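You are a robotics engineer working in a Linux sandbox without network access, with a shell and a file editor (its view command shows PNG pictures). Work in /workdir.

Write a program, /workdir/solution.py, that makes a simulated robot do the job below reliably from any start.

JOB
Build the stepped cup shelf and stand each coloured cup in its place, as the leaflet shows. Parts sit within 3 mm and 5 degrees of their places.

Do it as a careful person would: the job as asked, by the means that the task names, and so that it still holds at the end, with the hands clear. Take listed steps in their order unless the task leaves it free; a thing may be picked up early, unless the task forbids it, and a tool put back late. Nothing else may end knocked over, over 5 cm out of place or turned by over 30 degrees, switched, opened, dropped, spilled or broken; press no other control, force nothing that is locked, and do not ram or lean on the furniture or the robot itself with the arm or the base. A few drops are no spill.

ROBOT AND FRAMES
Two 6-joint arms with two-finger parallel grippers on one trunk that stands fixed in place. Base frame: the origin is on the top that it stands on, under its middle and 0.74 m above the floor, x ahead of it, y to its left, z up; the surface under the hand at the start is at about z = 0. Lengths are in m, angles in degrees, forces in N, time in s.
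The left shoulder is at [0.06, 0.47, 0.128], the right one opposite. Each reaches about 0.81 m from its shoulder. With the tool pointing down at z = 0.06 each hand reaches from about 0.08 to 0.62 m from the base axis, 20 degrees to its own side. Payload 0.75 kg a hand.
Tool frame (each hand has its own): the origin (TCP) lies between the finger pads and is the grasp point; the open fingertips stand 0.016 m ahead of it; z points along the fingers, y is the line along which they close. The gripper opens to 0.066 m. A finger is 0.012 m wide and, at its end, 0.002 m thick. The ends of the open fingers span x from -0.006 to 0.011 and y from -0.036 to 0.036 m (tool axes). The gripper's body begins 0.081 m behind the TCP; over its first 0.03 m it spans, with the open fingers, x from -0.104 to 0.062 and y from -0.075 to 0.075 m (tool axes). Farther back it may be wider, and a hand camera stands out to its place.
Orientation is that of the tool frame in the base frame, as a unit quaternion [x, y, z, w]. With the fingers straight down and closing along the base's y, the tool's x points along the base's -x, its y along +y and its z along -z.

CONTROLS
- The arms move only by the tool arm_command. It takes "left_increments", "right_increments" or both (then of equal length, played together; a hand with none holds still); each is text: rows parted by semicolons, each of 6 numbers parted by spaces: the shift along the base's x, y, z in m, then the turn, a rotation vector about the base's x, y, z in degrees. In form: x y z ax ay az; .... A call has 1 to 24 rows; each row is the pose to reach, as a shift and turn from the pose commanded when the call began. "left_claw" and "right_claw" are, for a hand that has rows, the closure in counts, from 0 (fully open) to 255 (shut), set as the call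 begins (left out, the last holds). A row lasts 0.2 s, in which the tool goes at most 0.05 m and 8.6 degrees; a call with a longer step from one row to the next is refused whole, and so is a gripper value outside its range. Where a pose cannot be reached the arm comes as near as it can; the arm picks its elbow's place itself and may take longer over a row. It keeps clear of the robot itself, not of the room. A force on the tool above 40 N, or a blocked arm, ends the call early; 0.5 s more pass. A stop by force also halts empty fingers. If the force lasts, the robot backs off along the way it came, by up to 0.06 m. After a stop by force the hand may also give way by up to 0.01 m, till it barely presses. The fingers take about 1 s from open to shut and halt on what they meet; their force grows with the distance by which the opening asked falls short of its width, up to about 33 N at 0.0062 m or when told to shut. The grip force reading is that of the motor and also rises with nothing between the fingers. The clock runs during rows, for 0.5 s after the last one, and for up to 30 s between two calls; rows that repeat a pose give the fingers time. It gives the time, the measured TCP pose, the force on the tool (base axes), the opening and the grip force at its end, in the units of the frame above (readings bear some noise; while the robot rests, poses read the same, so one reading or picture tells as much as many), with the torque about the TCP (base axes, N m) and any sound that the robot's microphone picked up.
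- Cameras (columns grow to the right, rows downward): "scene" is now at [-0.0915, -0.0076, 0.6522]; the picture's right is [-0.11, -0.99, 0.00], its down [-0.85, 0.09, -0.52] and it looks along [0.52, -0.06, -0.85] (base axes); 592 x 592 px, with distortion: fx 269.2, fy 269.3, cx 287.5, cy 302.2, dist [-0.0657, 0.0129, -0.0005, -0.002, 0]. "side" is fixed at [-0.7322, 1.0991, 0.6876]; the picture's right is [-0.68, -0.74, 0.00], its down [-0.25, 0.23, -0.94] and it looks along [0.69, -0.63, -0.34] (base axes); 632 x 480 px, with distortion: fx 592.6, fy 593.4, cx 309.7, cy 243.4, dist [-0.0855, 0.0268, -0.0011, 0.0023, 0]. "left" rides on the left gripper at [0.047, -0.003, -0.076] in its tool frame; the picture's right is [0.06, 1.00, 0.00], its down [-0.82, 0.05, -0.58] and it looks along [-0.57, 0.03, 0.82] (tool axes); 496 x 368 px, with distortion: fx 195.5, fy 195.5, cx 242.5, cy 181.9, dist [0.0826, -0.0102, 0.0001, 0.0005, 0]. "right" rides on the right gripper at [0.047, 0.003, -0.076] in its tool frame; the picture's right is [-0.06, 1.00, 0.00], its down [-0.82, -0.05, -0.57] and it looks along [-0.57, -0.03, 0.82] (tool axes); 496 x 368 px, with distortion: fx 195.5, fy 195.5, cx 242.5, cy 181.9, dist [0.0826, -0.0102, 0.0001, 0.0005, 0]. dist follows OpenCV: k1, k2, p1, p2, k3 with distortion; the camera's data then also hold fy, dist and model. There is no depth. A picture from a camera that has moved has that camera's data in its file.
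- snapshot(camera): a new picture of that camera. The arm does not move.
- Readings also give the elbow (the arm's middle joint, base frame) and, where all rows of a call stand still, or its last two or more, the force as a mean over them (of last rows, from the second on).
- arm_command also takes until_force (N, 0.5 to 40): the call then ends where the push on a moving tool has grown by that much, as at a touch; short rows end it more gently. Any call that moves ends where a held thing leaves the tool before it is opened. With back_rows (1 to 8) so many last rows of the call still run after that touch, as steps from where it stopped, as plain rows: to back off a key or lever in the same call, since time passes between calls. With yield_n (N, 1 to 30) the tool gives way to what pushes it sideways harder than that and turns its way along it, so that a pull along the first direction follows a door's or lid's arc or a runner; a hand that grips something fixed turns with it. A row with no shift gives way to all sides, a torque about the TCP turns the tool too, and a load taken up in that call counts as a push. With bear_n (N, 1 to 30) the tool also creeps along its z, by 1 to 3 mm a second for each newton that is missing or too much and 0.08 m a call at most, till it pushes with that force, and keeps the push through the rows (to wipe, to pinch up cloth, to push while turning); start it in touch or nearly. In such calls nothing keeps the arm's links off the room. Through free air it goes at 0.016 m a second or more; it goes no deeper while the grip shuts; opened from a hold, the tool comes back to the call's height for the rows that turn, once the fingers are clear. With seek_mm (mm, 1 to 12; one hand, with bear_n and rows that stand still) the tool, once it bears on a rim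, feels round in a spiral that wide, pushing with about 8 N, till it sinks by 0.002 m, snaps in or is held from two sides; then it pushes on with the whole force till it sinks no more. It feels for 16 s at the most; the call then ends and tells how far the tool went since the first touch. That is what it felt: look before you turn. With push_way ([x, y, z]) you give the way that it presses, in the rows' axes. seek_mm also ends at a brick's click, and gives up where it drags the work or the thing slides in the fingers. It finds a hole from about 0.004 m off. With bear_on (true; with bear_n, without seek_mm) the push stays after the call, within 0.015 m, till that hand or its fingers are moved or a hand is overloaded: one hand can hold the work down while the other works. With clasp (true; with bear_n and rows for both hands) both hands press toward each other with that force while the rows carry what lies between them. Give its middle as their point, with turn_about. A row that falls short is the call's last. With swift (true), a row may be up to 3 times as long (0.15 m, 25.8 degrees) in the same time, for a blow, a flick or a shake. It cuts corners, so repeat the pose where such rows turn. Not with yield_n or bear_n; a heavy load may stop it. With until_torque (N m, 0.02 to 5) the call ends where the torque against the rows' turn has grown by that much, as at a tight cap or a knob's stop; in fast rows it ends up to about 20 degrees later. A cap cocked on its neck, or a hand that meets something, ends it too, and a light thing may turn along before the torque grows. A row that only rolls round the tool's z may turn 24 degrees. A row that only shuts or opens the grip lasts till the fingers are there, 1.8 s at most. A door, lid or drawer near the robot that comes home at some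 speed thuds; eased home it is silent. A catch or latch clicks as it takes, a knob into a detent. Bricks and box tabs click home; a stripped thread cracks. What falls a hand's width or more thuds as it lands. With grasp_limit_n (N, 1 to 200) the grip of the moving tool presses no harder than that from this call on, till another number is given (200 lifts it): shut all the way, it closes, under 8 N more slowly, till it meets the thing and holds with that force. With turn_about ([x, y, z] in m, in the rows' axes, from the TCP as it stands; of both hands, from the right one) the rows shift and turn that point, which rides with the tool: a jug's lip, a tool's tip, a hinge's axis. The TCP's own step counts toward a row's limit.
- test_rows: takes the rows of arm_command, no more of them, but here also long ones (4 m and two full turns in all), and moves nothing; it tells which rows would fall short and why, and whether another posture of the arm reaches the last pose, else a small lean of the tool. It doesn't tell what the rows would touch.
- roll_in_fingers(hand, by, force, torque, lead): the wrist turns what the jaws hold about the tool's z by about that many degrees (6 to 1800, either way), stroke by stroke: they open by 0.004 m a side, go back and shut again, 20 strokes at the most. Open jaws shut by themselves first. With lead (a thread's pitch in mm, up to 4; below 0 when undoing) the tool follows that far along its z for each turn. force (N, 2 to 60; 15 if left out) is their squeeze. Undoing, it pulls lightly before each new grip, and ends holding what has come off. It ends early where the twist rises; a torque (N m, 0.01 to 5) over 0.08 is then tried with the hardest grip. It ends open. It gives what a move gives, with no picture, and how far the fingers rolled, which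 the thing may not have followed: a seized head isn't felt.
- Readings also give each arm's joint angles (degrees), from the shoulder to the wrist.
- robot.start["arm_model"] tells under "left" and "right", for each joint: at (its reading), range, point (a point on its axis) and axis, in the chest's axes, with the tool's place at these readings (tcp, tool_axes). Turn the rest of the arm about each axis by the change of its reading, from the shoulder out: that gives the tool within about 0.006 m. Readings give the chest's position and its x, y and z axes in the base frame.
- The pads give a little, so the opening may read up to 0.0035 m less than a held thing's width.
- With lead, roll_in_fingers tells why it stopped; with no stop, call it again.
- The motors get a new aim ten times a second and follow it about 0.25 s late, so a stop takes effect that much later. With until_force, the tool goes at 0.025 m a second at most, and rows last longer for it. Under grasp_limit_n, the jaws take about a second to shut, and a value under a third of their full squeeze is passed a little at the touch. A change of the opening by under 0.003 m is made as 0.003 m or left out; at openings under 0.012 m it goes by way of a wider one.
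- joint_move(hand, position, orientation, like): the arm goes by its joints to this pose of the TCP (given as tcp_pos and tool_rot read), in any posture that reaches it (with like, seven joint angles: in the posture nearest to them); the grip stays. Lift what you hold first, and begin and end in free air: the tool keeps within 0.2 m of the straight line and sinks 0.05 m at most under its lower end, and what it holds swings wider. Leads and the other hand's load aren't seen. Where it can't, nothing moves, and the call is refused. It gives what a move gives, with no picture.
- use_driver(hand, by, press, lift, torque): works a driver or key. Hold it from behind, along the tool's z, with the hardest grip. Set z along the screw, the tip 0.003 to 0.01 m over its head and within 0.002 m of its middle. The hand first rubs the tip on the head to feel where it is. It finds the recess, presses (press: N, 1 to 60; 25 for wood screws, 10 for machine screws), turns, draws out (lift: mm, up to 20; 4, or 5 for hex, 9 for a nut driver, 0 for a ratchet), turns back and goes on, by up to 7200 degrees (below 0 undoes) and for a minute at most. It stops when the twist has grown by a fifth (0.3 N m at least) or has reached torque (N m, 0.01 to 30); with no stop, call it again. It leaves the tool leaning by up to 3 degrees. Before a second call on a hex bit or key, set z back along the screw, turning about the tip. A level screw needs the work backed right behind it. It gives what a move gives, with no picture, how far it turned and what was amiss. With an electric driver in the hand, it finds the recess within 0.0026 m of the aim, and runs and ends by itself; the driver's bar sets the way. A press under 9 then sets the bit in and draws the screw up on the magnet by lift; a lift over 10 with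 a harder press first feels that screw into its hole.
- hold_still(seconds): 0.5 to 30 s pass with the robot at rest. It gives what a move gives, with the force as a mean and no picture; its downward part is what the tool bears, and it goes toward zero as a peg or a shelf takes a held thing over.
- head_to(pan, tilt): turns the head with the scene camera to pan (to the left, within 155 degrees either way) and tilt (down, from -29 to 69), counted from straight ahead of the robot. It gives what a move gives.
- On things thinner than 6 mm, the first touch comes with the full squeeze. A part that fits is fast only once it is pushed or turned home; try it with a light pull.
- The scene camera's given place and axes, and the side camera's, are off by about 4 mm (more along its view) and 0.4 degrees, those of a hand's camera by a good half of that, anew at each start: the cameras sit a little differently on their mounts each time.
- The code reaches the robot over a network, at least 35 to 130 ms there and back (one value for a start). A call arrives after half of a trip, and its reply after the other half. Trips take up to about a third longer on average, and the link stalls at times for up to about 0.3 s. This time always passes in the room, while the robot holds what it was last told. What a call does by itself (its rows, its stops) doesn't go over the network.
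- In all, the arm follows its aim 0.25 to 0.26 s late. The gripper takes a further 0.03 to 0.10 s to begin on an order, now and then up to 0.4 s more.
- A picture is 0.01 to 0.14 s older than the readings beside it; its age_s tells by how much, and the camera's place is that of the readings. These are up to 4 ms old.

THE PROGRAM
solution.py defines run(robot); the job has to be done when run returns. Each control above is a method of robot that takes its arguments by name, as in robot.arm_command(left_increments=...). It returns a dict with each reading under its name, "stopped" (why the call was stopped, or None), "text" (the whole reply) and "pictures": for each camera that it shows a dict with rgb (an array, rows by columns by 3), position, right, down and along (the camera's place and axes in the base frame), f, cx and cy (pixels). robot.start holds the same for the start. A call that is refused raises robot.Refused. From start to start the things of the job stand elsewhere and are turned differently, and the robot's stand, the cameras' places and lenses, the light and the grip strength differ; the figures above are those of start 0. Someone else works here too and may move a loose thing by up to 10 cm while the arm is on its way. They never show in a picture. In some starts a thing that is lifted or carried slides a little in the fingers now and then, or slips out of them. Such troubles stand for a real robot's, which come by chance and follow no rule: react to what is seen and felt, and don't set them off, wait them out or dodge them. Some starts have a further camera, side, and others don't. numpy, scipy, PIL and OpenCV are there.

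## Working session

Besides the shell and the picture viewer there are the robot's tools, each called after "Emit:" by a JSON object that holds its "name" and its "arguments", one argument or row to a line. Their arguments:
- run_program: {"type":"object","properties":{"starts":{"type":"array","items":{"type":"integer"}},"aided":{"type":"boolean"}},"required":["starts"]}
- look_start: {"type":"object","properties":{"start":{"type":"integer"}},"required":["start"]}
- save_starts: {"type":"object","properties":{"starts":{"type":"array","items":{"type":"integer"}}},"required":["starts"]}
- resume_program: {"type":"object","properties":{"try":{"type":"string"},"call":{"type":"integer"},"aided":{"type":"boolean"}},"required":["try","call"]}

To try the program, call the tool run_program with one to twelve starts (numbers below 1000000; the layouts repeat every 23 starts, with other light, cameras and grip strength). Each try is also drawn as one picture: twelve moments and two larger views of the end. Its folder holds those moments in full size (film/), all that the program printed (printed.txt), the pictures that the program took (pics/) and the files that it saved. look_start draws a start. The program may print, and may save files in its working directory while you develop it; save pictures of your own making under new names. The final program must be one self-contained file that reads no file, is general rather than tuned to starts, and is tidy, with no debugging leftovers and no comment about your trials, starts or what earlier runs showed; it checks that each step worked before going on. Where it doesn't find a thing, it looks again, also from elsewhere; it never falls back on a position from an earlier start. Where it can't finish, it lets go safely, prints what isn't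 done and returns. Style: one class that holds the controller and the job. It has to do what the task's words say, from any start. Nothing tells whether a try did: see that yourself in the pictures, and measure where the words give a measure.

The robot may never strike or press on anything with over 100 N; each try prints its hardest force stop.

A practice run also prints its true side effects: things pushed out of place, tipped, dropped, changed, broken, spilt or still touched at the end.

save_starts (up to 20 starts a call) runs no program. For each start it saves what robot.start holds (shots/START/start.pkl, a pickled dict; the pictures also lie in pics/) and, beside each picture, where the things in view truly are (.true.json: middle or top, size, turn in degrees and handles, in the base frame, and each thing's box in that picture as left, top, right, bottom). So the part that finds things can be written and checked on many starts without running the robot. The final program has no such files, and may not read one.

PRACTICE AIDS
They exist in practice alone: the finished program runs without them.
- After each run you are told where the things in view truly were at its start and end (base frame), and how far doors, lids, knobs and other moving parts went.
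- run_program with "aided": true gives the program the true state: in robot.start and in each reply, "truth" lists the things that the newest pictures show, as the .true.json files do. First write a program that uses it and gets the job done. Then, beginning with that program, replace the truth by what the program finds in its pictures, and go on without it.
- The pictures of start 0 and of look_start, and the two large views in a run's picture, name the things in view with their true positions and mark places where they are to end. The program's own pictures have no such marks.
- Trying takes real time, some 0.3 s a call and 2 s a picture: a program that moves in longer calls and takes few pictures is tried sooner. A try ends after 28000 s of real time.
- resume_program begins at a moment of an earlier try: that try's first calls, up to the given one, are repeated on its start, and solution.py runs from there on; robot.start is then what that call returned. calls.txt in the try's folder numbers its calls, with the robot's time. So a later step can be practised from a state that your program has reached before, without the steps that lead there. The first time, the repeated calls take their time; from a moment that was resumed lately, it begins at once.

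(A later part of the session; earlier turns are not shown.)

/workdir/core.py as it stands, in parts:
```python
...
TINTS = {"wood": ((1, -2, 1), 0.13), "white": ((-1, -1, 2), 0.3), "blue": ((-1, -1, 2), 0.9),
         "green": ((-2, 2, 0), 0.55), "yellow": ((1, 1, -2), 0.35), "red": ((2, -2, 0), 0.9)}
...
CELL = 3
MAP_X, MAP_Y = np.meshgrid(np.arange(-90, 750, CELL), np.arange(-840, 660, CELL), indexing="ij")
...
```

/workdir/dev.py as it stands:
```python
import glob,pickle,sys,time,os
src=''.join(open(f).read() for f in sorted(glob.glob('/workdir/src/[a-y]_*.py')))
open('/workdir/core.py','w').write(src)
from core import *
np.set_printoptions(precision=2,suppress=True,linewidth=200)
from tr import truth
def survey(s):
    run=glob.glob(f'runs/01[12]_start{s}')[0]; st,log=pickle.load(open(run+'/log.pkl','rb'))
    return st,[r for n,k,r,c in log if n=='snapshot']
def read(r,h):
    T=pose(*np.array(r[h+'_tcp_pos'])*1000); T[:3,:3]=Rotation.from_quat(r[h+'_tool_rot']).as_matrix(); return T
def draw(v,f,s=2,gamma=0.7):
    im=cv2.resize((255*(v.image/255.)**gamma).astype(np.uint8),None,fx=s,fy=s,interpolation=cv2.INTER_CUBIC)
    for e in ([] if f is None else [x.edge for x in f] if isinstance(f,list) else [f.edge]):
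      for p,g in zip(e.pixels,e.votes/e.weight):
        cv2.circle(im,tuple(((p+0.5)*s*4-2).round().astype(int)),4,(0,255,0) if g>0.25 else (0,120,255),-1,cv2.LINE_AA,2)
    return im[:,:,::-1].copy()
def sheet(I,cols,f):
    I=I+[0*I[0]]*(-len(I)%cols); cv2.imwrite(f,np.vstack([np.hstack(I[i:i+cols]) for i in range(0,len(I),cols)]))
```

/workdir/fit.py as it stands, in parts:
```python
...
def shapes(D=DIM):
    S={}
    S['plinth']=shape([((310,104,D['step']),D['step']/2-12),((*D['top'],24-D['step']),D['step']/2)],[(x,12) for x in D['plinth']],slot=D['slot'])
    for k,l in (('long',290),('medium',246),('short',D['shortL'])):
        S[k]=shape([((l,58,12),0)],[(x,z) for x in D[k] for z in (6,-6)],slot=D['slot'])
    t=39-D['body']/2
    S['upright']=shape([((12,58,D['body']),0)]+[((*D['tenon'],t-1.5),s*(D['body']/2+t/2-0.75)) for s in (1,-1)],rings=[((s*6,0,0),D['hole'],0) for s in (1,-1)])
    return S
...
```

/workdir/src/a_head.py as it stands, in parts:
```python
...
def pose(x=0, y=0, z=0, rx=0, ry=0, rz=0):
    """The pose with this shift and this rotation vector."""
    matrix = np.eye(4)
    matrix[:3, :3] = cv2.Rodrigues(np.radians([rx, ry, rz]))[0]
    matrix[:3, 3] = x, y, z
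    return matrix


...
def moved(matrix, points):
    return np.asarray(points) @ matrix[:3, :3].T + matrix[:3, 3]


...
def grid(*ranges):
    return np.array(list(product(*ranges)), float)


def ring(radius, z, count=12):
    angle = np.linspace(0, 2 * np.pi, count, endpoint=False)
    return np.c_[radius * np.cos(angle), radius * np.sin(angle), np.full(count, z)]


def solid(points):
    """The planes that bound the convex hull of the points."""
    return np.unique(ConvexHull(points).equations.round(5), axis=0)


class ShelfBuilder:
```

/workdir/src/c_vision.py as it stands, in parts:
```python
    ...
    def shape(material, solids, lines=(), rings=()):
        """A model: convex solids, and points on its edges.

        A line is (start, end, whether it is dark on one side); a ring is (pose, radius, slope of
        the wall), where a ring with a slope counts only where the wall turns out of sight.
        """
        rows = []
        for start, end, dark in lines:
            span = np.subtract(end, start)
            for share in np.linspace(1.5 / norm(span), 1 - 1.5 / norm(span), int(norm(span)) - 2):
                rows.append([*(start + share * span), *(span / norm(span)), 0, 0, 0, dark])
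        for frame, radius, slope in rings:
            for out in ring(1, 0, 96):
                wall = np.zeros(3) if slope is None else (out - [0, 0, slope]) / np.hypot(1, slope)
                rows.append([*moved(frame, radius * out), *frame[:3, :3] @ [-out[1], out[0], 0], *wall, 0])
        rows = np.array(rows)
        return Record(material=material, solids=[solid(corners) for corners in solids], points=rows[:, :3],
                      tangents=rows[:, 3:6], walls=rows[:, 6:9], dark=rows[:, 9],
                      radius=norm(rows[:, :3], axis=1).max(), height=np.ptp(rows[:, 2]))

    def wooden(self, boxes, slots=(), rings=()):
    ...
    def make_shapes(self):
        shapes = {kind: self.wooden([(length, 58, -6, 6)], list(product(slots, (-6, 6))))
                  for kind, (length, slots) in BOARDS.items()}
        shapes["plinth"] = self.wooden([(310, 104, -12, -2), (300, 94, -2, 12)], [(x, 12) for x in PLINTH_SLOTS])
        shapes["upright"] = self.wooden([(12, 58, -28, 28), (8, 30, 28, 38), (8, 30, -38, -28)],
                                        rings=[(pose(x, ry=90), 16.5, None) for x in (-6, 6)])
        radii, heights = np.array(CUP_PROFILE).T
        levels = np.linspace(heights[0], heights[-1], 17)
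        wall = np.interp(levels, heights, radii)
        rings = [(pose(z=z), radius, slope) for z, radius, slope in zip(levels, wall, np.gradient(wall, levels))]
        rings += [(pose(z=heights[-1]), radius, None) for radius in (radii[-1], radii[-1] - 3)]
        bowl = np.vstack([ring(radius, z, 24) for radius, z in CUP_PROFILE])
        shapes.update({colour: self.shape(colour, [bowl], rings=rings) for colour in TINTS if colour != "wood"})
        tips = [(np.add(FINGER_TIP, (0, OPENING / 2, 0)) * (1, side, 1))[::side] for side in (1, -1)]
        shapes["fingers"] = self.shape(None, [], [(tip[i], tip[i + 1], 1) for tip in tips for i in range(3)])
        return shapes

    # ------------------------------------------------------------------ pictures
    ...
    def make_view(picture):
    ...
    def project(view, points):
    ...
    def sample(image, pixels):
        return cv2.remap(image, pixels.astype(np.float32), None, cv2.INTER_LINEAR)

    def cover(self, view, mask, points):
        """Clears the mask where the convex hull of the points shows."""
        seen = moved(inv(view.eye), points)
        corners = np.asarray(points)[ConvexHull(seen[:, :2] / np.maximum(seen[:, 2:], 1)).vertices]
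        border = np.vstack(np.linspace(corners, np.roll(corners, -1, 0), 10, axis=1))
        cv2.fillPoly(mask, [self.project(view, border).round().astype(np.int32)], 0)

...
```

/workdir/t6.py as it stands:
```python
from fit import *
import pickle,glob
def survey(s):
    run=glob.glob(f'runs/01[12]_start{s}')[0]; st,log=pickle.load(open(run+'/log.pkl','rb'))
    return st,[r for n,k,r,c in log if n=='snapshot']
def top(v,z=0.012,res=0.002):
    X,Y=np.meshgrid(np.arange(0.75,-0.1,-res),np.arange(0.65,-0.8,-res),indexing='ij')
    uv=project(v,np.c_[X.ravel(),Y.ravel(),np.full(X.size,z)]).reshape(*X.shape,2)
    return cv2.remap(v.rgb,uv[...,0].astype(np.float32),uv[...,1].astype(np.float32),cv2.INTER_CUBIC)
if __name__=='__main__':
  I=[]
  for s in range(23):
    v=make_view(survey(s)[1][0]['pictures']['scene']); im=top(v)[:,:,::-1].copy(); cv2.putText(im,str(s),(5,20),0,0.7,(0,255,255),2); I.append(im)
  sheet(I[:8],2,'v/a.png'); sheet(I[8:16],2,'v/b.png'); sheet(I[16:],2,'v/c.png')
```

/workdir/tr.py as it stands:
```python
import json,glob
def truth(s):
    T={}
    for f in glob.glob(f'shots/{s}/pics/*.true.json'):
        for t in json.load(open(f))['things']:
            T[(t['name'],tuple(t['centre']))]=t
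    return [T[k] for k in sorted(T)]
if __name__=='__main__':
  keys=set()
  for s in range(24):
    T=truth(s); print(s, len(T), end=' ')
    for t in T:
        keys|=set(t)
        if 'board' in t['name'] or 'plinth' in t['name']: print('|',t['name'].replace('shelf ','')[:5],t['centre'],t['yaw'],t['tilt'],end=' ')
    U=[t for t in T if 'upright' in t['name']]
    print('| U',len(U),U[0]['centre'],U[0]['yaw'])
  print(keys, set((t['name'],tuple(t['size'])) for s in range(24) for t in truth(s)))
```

View /workdir/v/b.png

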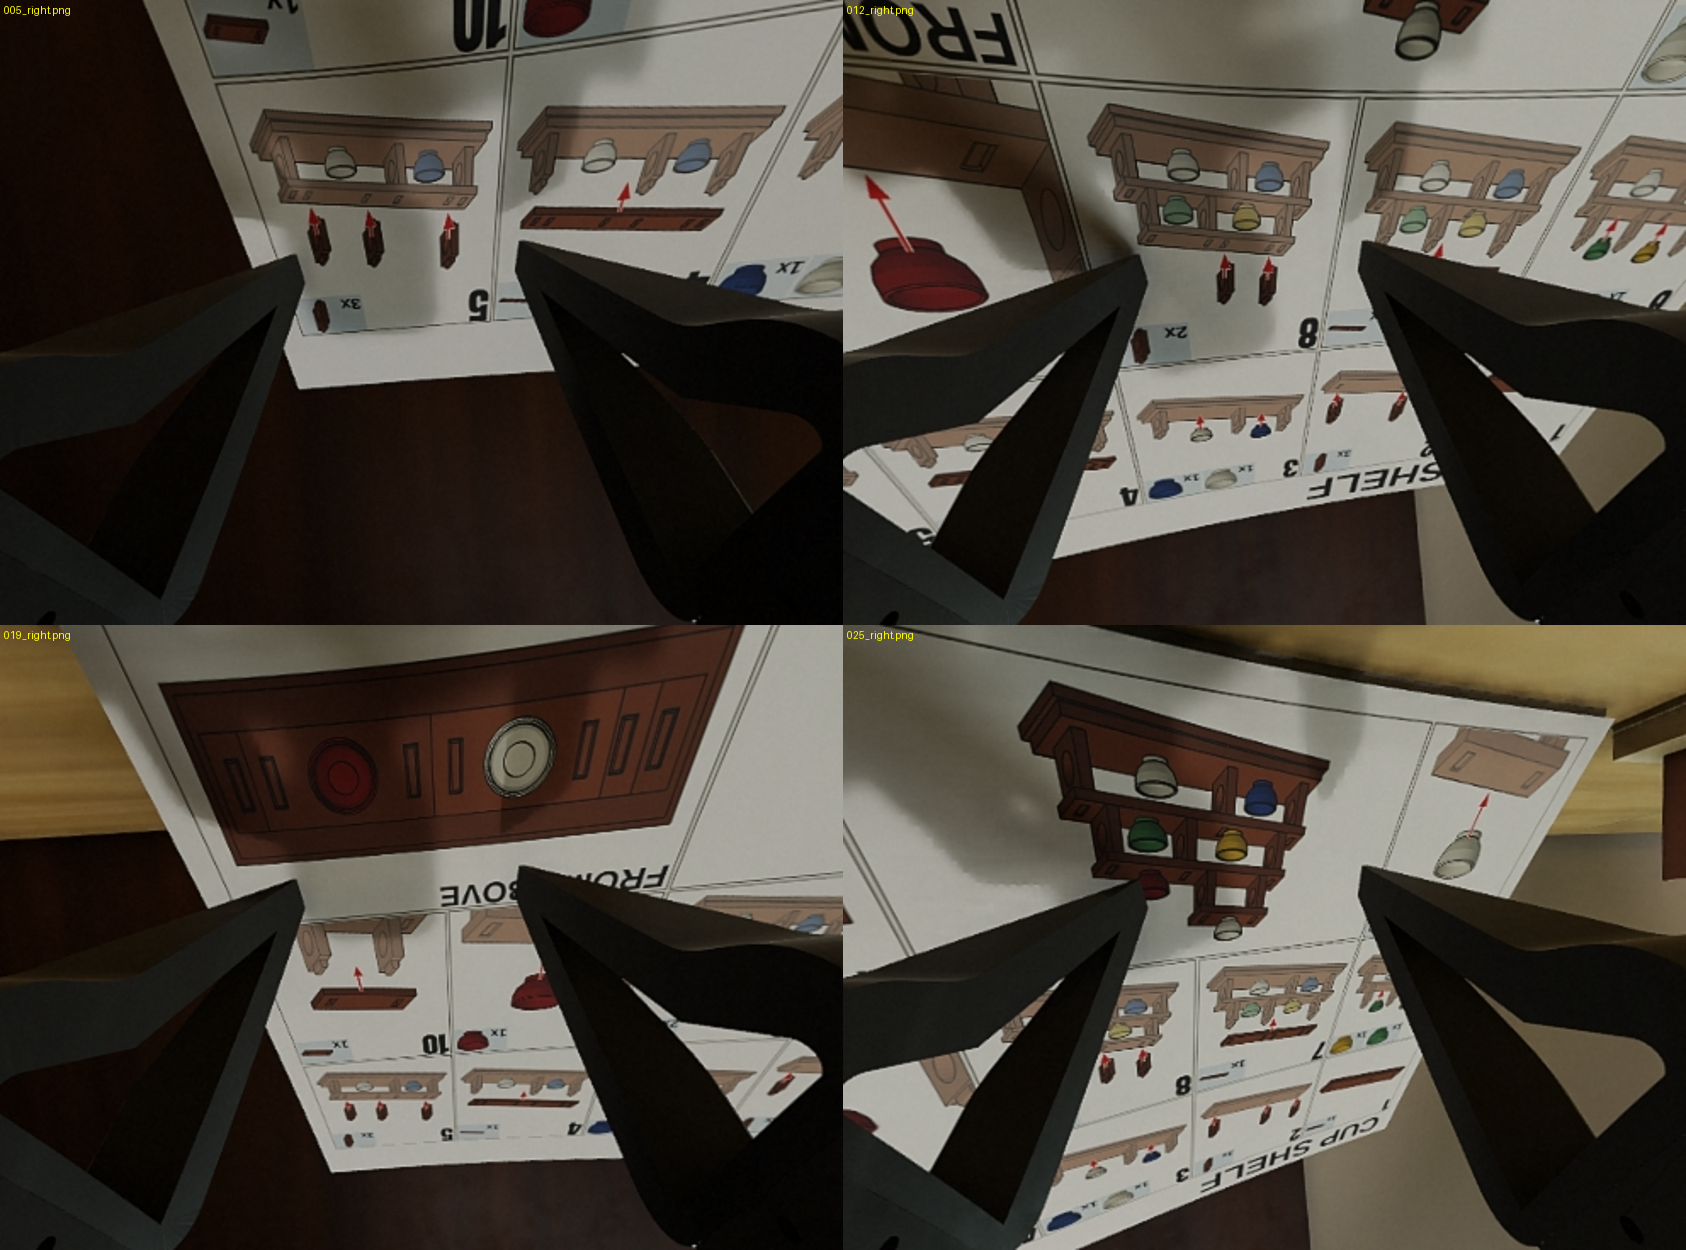

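```bash
cd /workdir && cat > t9.py <<'E'
from t6 import *
import sys
I=[]
for s in map(int,sys.argv[1:]):
    v=make_view(survey(s)[1][0]['pictures']['scene']); im=top(v,0.006)[:,:,::-1].copy(); cv2.putText(im,str(s),(5,20),0,0.7,(0,255,255),2)
    p=lambda x,y:(int((0.65-y)/0.002),int((0.75-x)/0.002))
    cv2.rectangle(im,p(0.237,0.205),p(0.133,-0.105),(255,0,255),1); I.append(im)
sheet(I,2,'v/a.png')
E
python3 t9.py 1 7 20 22 2 14 21 5
```

```text
(no output)
```

View /workdir/v/a.png

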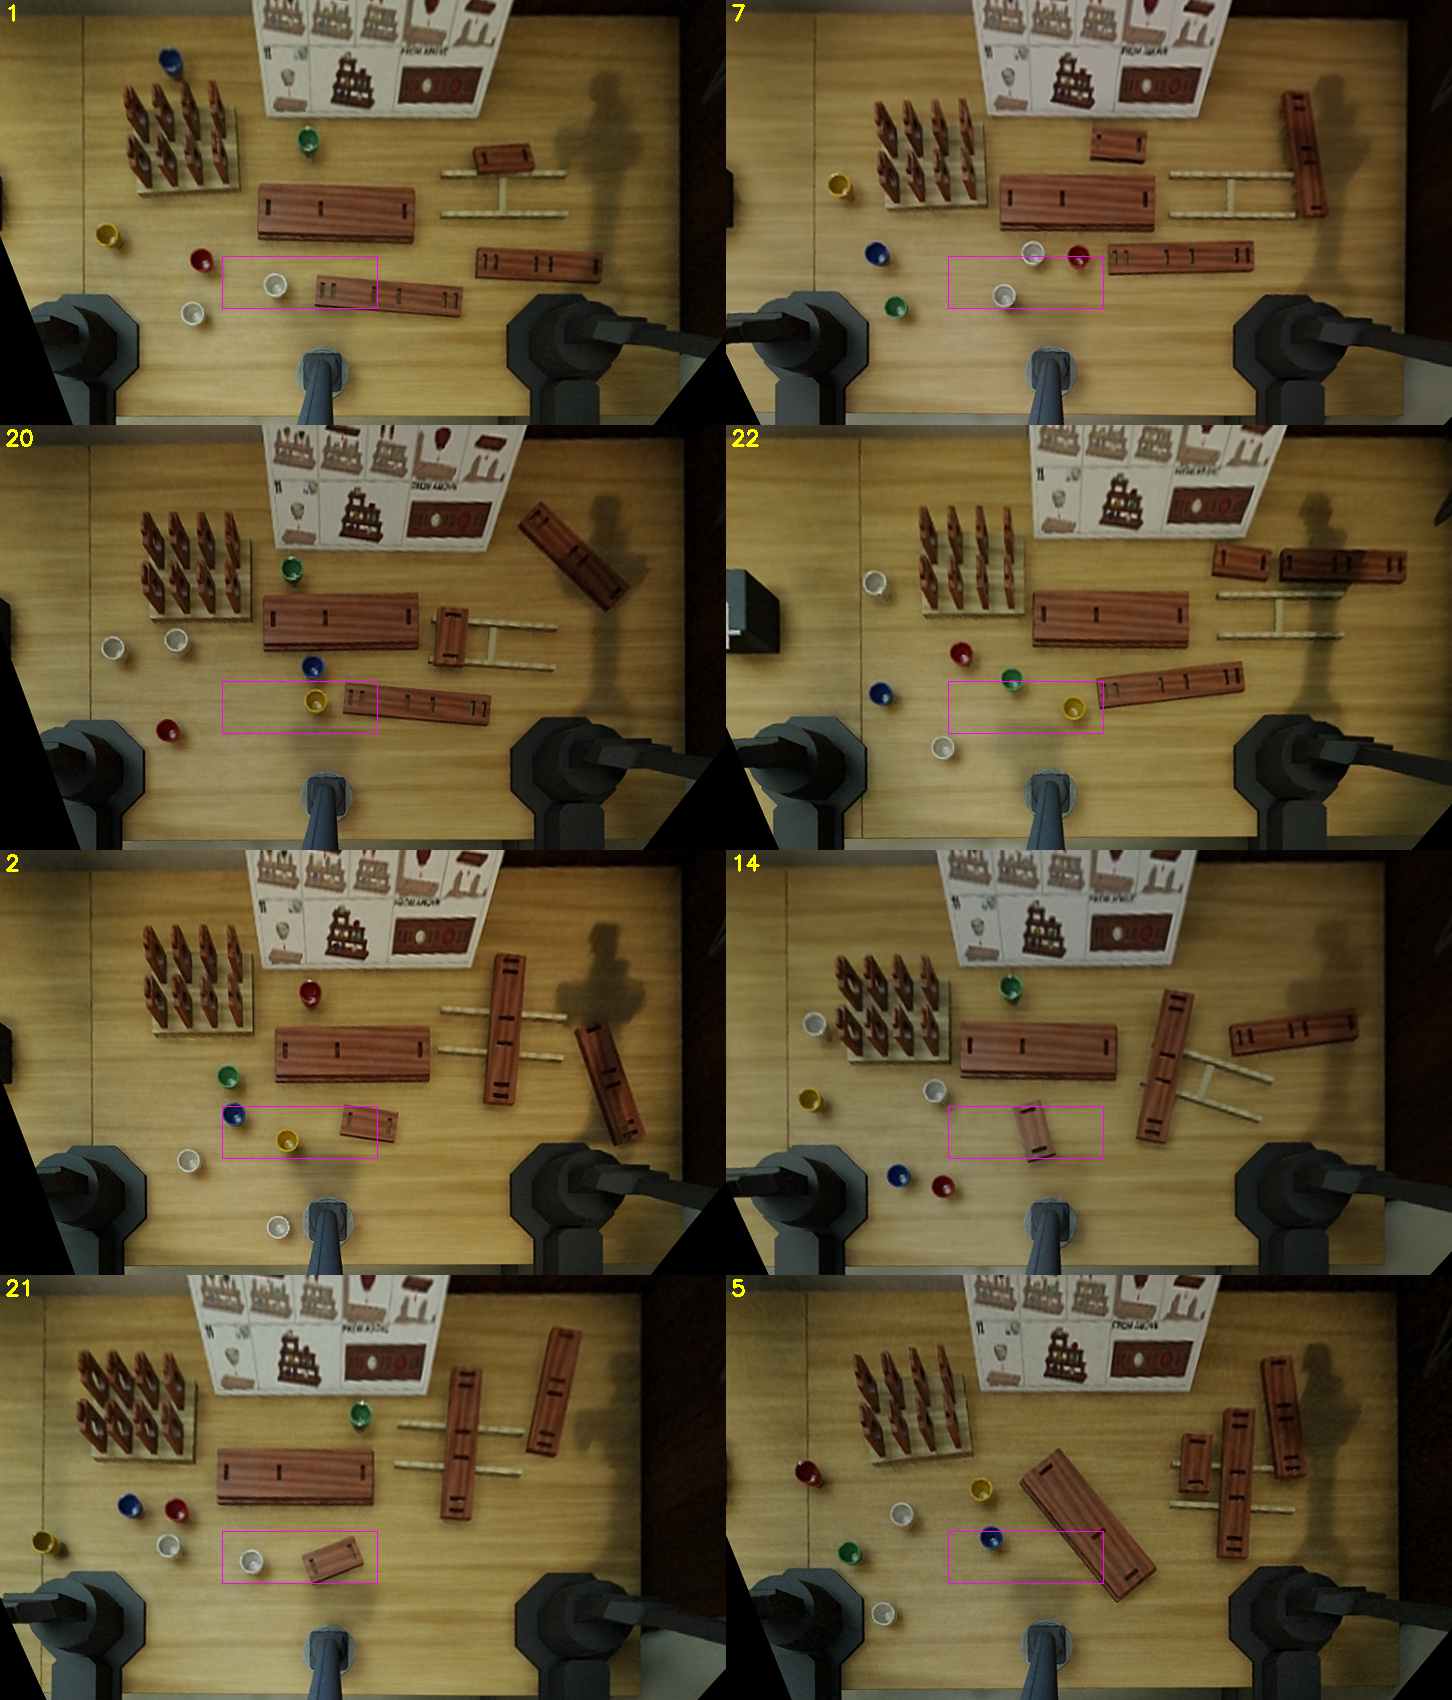

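```bash
cd /workdir && cat > t10.py <<'E'
from dev import *
B=ShelfBuilder.__new__(ShelfBuilder); B.shapes=B.make_shapes()
I=[]
for s in map(int,sys.argv[1:]):
    v=B.make_view(survey(s)[1][0]['pictures']['scene'])
    px=B.project(v,np.c_[MAP_X.ravel(),MAP_Y.ravel(),np.full(MAP_X.size,8)]).reshape(*MAP_X.shape,2)
    im=B.sample(v.image,px); sh=im/(im.sum(2,keepdims=True)+30); c=(MAP_X>50)&(MAP_X<450)&(abs(MAP_Y)<400); t=np.median(sh[c],0); print(s,t,np.median(im[c],0))
    F=lambda a:cv2.cvtColor((np.clip(a,0,1)*255).astype(np.uint8),cv2.COLOR_GRAY2BGR)[::-1,::-1]
    L=np.log(im.sum(2)+30); g=np.abs(L-cv2.GaussianBlur(L,(0,0),2))
    I+=[im[::-1,::-1,::-1].astype(np.uint8),F((sh-t)@TINTS['wood'][0]/TINTS['wood'][1]/2),F((sh-t)@TINTS['white'][0]/TINTS['white'][1]/2),F((sh-t)@TINTS['yellow'][0]/TINTS['yellow'][1]/2),F(g/0.1/2),F(norm(sh-t,axis=2)/0.05/2)]
sheet(I,3,'v/a.png')
E
python3 t10.py 1 13 22
```

```text
1 [0.39 0.34 0.18] [133.64 113.98  61.09]
13 [0.4  0.33 0.18] [132.32 111.09  59.58]
22 [0.39 0.34 0.18] [132.25 114.37  61.76]
```

View /workdir/v/a.png

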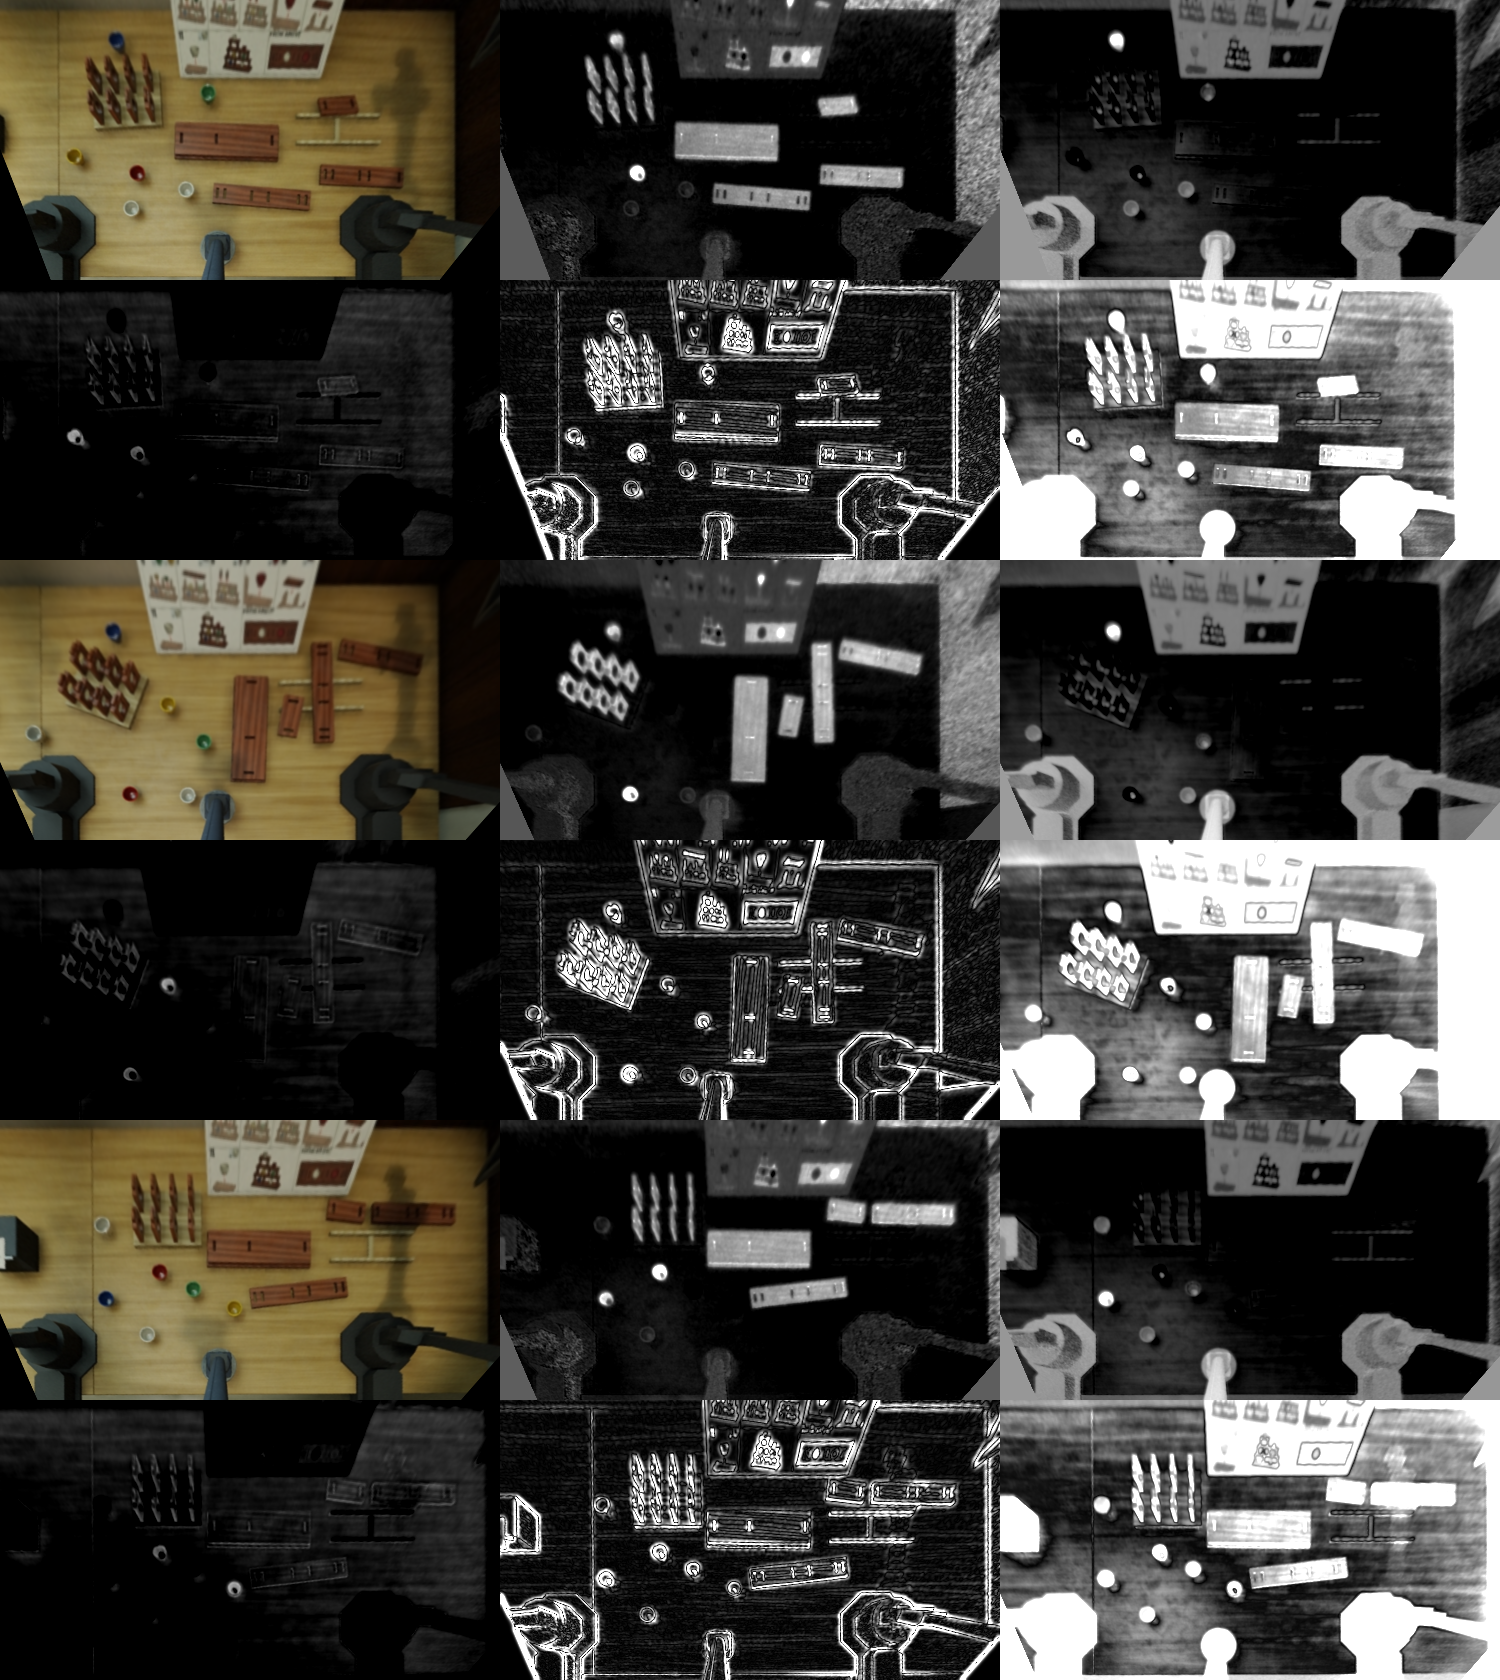

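```bash
cd /workdir && python3 - <<'E'
import re
s=open('src/c_vision.py').read()
s=s.replace('''        rows = np.array(rows)
        return Record(material=material, solids=[solid(corners) for corners in solids], points=rows[:, :3],
                      tangents=rows[:, 3:6], walls=rows[:, 6:9], dark=rows[:, 9],
                      radius=norm(rows[:, :3], axis=1).max(), height=np.ptp(rows[:, 2]))
''','''        rows = np.reshape(rows, (-1, 10))
        corners = np.vstack([*solids, rows[:, :3]])
        return Record(material=material, pieces=solids, solids=[solid(piece) for piece in solids],
                      points=rows[:, :3], tangents=rows[:, 3:6], walls=rows[:, 6:9], dark=rows[:, 9],
                      radius=norm(corners, axis=1).max(), height=np.ptp(corners[:, 2]))
''')
s=s.replace('''        return shapes
''','''        sheet = np.array([(0, -210, 0), (0, 210, 0), (145, 210, 262), (145, -210, 262)])
        shapes["leaflet"] = self.shape("white", [np.vstack([sheet, grid((160,), (-210, 210), (0, 262))])],
                                       [(sheet[i - 1], sheet[i], 0) for i in range(4)])
        shapes["rack"] = self.shape(None, [grid((-102, 102), (-87, 87), (-8, 8))])
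        shapes["post"] = self.shape(None, [np.vstack([ring(54, 0), ring(54, 10)]),
                                           np.vstack([ring(36, 0), ring(36, 70), ring(30, 450) - (105, 0, 0)])])
        shapes["foot"] = self.shape(None, [np.vstack([ring(108, 0), ring(108, 20)]),
                                           np.vstack([ring(70, 0), ring(70, 180)])])
        return shapes
''')
open('src/c_vision.py','w').write(s)
E
cat > src/d_survey.py <<'E'
    # ------------------------------------------------------------------ finding things

    def on_map(self, view, layer, level):
        """A layer of the picture as seen from above, for things at this height."""
        cells = np.c_[MAP_X.ravel(), MAP_Y.ravel(), np.full(MAP_X.size, level)]
        return self.sample(layer, self.project(view, cells).reshape(*MAP_X.shape, 2))

    def unexplained(self, view, parts):
        """The pixels in which none of these parts shows."""
        mask = view.free.copy()
        for part in parts:
            for piece in self.shapes[part.kind].pieces:
                self.cover(view, mask, moved(part.pose, piece))
        return mask

    def tint(self, view, material):
        """How much each pixel differs from the table toward the material, from 0 to 1."""
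        mix, excess = TINTS[material]
        tint = view.image @ np.float32(mix) / (view.image.sum(2) + 30)
        middle = (self.on_map(view, view.free, 0) > 0) & (np.hypot(MAP_X - 250, MAP_Y / 2) < 230)
        return np.clip((tint - np.median(self.on_map(view, tint, 0)[middle])) / excess, 0, 1)

    def search(self, view, group, turns, count=3):
        """The likeliest shifts and turns on the table for a group of parts, given as it would rest at the origin."""
        level, eye = group[0].pose[2, 3], view.eye[:3, 3]
        seen = self.on_map(view, self.unexplained(view, self.parts), level) * self.table
        like = self.on_map(view, self.tint(view, self.shapes[group[0].kind].material), level)
        evidence = ((like - 0.5) * seen).astype(np.float32)
        if level == 0:
            evidence = ((like - 0.5) * self.on_map(view, view.free, 0)).astype(np.float32)
        half = int(max(self.shapes[part.kind].radius + norm(part.pose[:3, 3]) for part in group) / CELL) + 8

        def scores(near, turn):
            inside = np.zeros((2 * half + 1,) * 2, np.uint8)
            for part in group:
                for piece in self.shapes[part.kind].pieces:
                    sight = moved(pose(*near, rz=turn) @ part.pose, piece) - eye
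                    flat = (eye[:2] + sight[:, :2] * (level - eye[2]) / sight[:, 2:] - near) / CELL + half
                    cv2.fillConvexPoly(inside, cv2.convexHull(flat[:, ::-1].round().astype(np.int32)), 1)
            around = cv2.dilate(inside, np.ones((7, 7))) - inside
            return cv2.filter2D(evidence, -1, inside / inside.sum() - 0.7 * around / around.sum(), borderType=0)

        rough, found = np.max([scores((350, 0), turn) for turn in turns], 0), []
        for _ in range(count):
            peak = np.unravel_index(rough.argmax(), rough.shape)
            nearby = np.hypot(MAP_X - MAP_X[peak], MAP_Y - MAP_Y[peak]) < 40
            rough[nearby] = -1
            fine = np.array([scores((MAP_X[peak], MAP_Y[peak]), turn)[nearby] for turn in turns])
            turn, cell = np.unravel_index(fine.argmax(), fine.shape)
            found.append((fine.max(), pose(MAP_X[nearby][cell], MAP_Y[nearby][cell], rz=turns[turn])))
        return [(score, place) for score, place in found if score > max(score for score, _ in found) - 0.2]
E
cat > t11.py <<'E'
from dev import *
B=ShelfBuilder.__new__(ShelfBuilder); B.shapes=B.make_shapes()
I=[]
for s in map(int,sys.argv[1:]):
    v=B.make_view(survey(s)[1][0]['pictures']['scene']); B.parts=[]; B.table=1
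    im=B.on_map(v,v.image,0); sh=im/(im.sum(2,keepdims=True)+30)
    m=((sh[...,1]-sh[...,2]>0.075)&(sh@np.array([1,-2,1.])<-0.03)&(im.sum(2)>60)).astype(np.uint8)
    I+=[im[::-1,::-1,::-1].astype(np.uint8),cv2.cvtColor(m[::-1,::-1]*255,8)]
sheet(I,4,'v/a.png')
E
python3 t11.py 0 1 3 6 9 12 13 15 18 22
```

```text
(no output)
```

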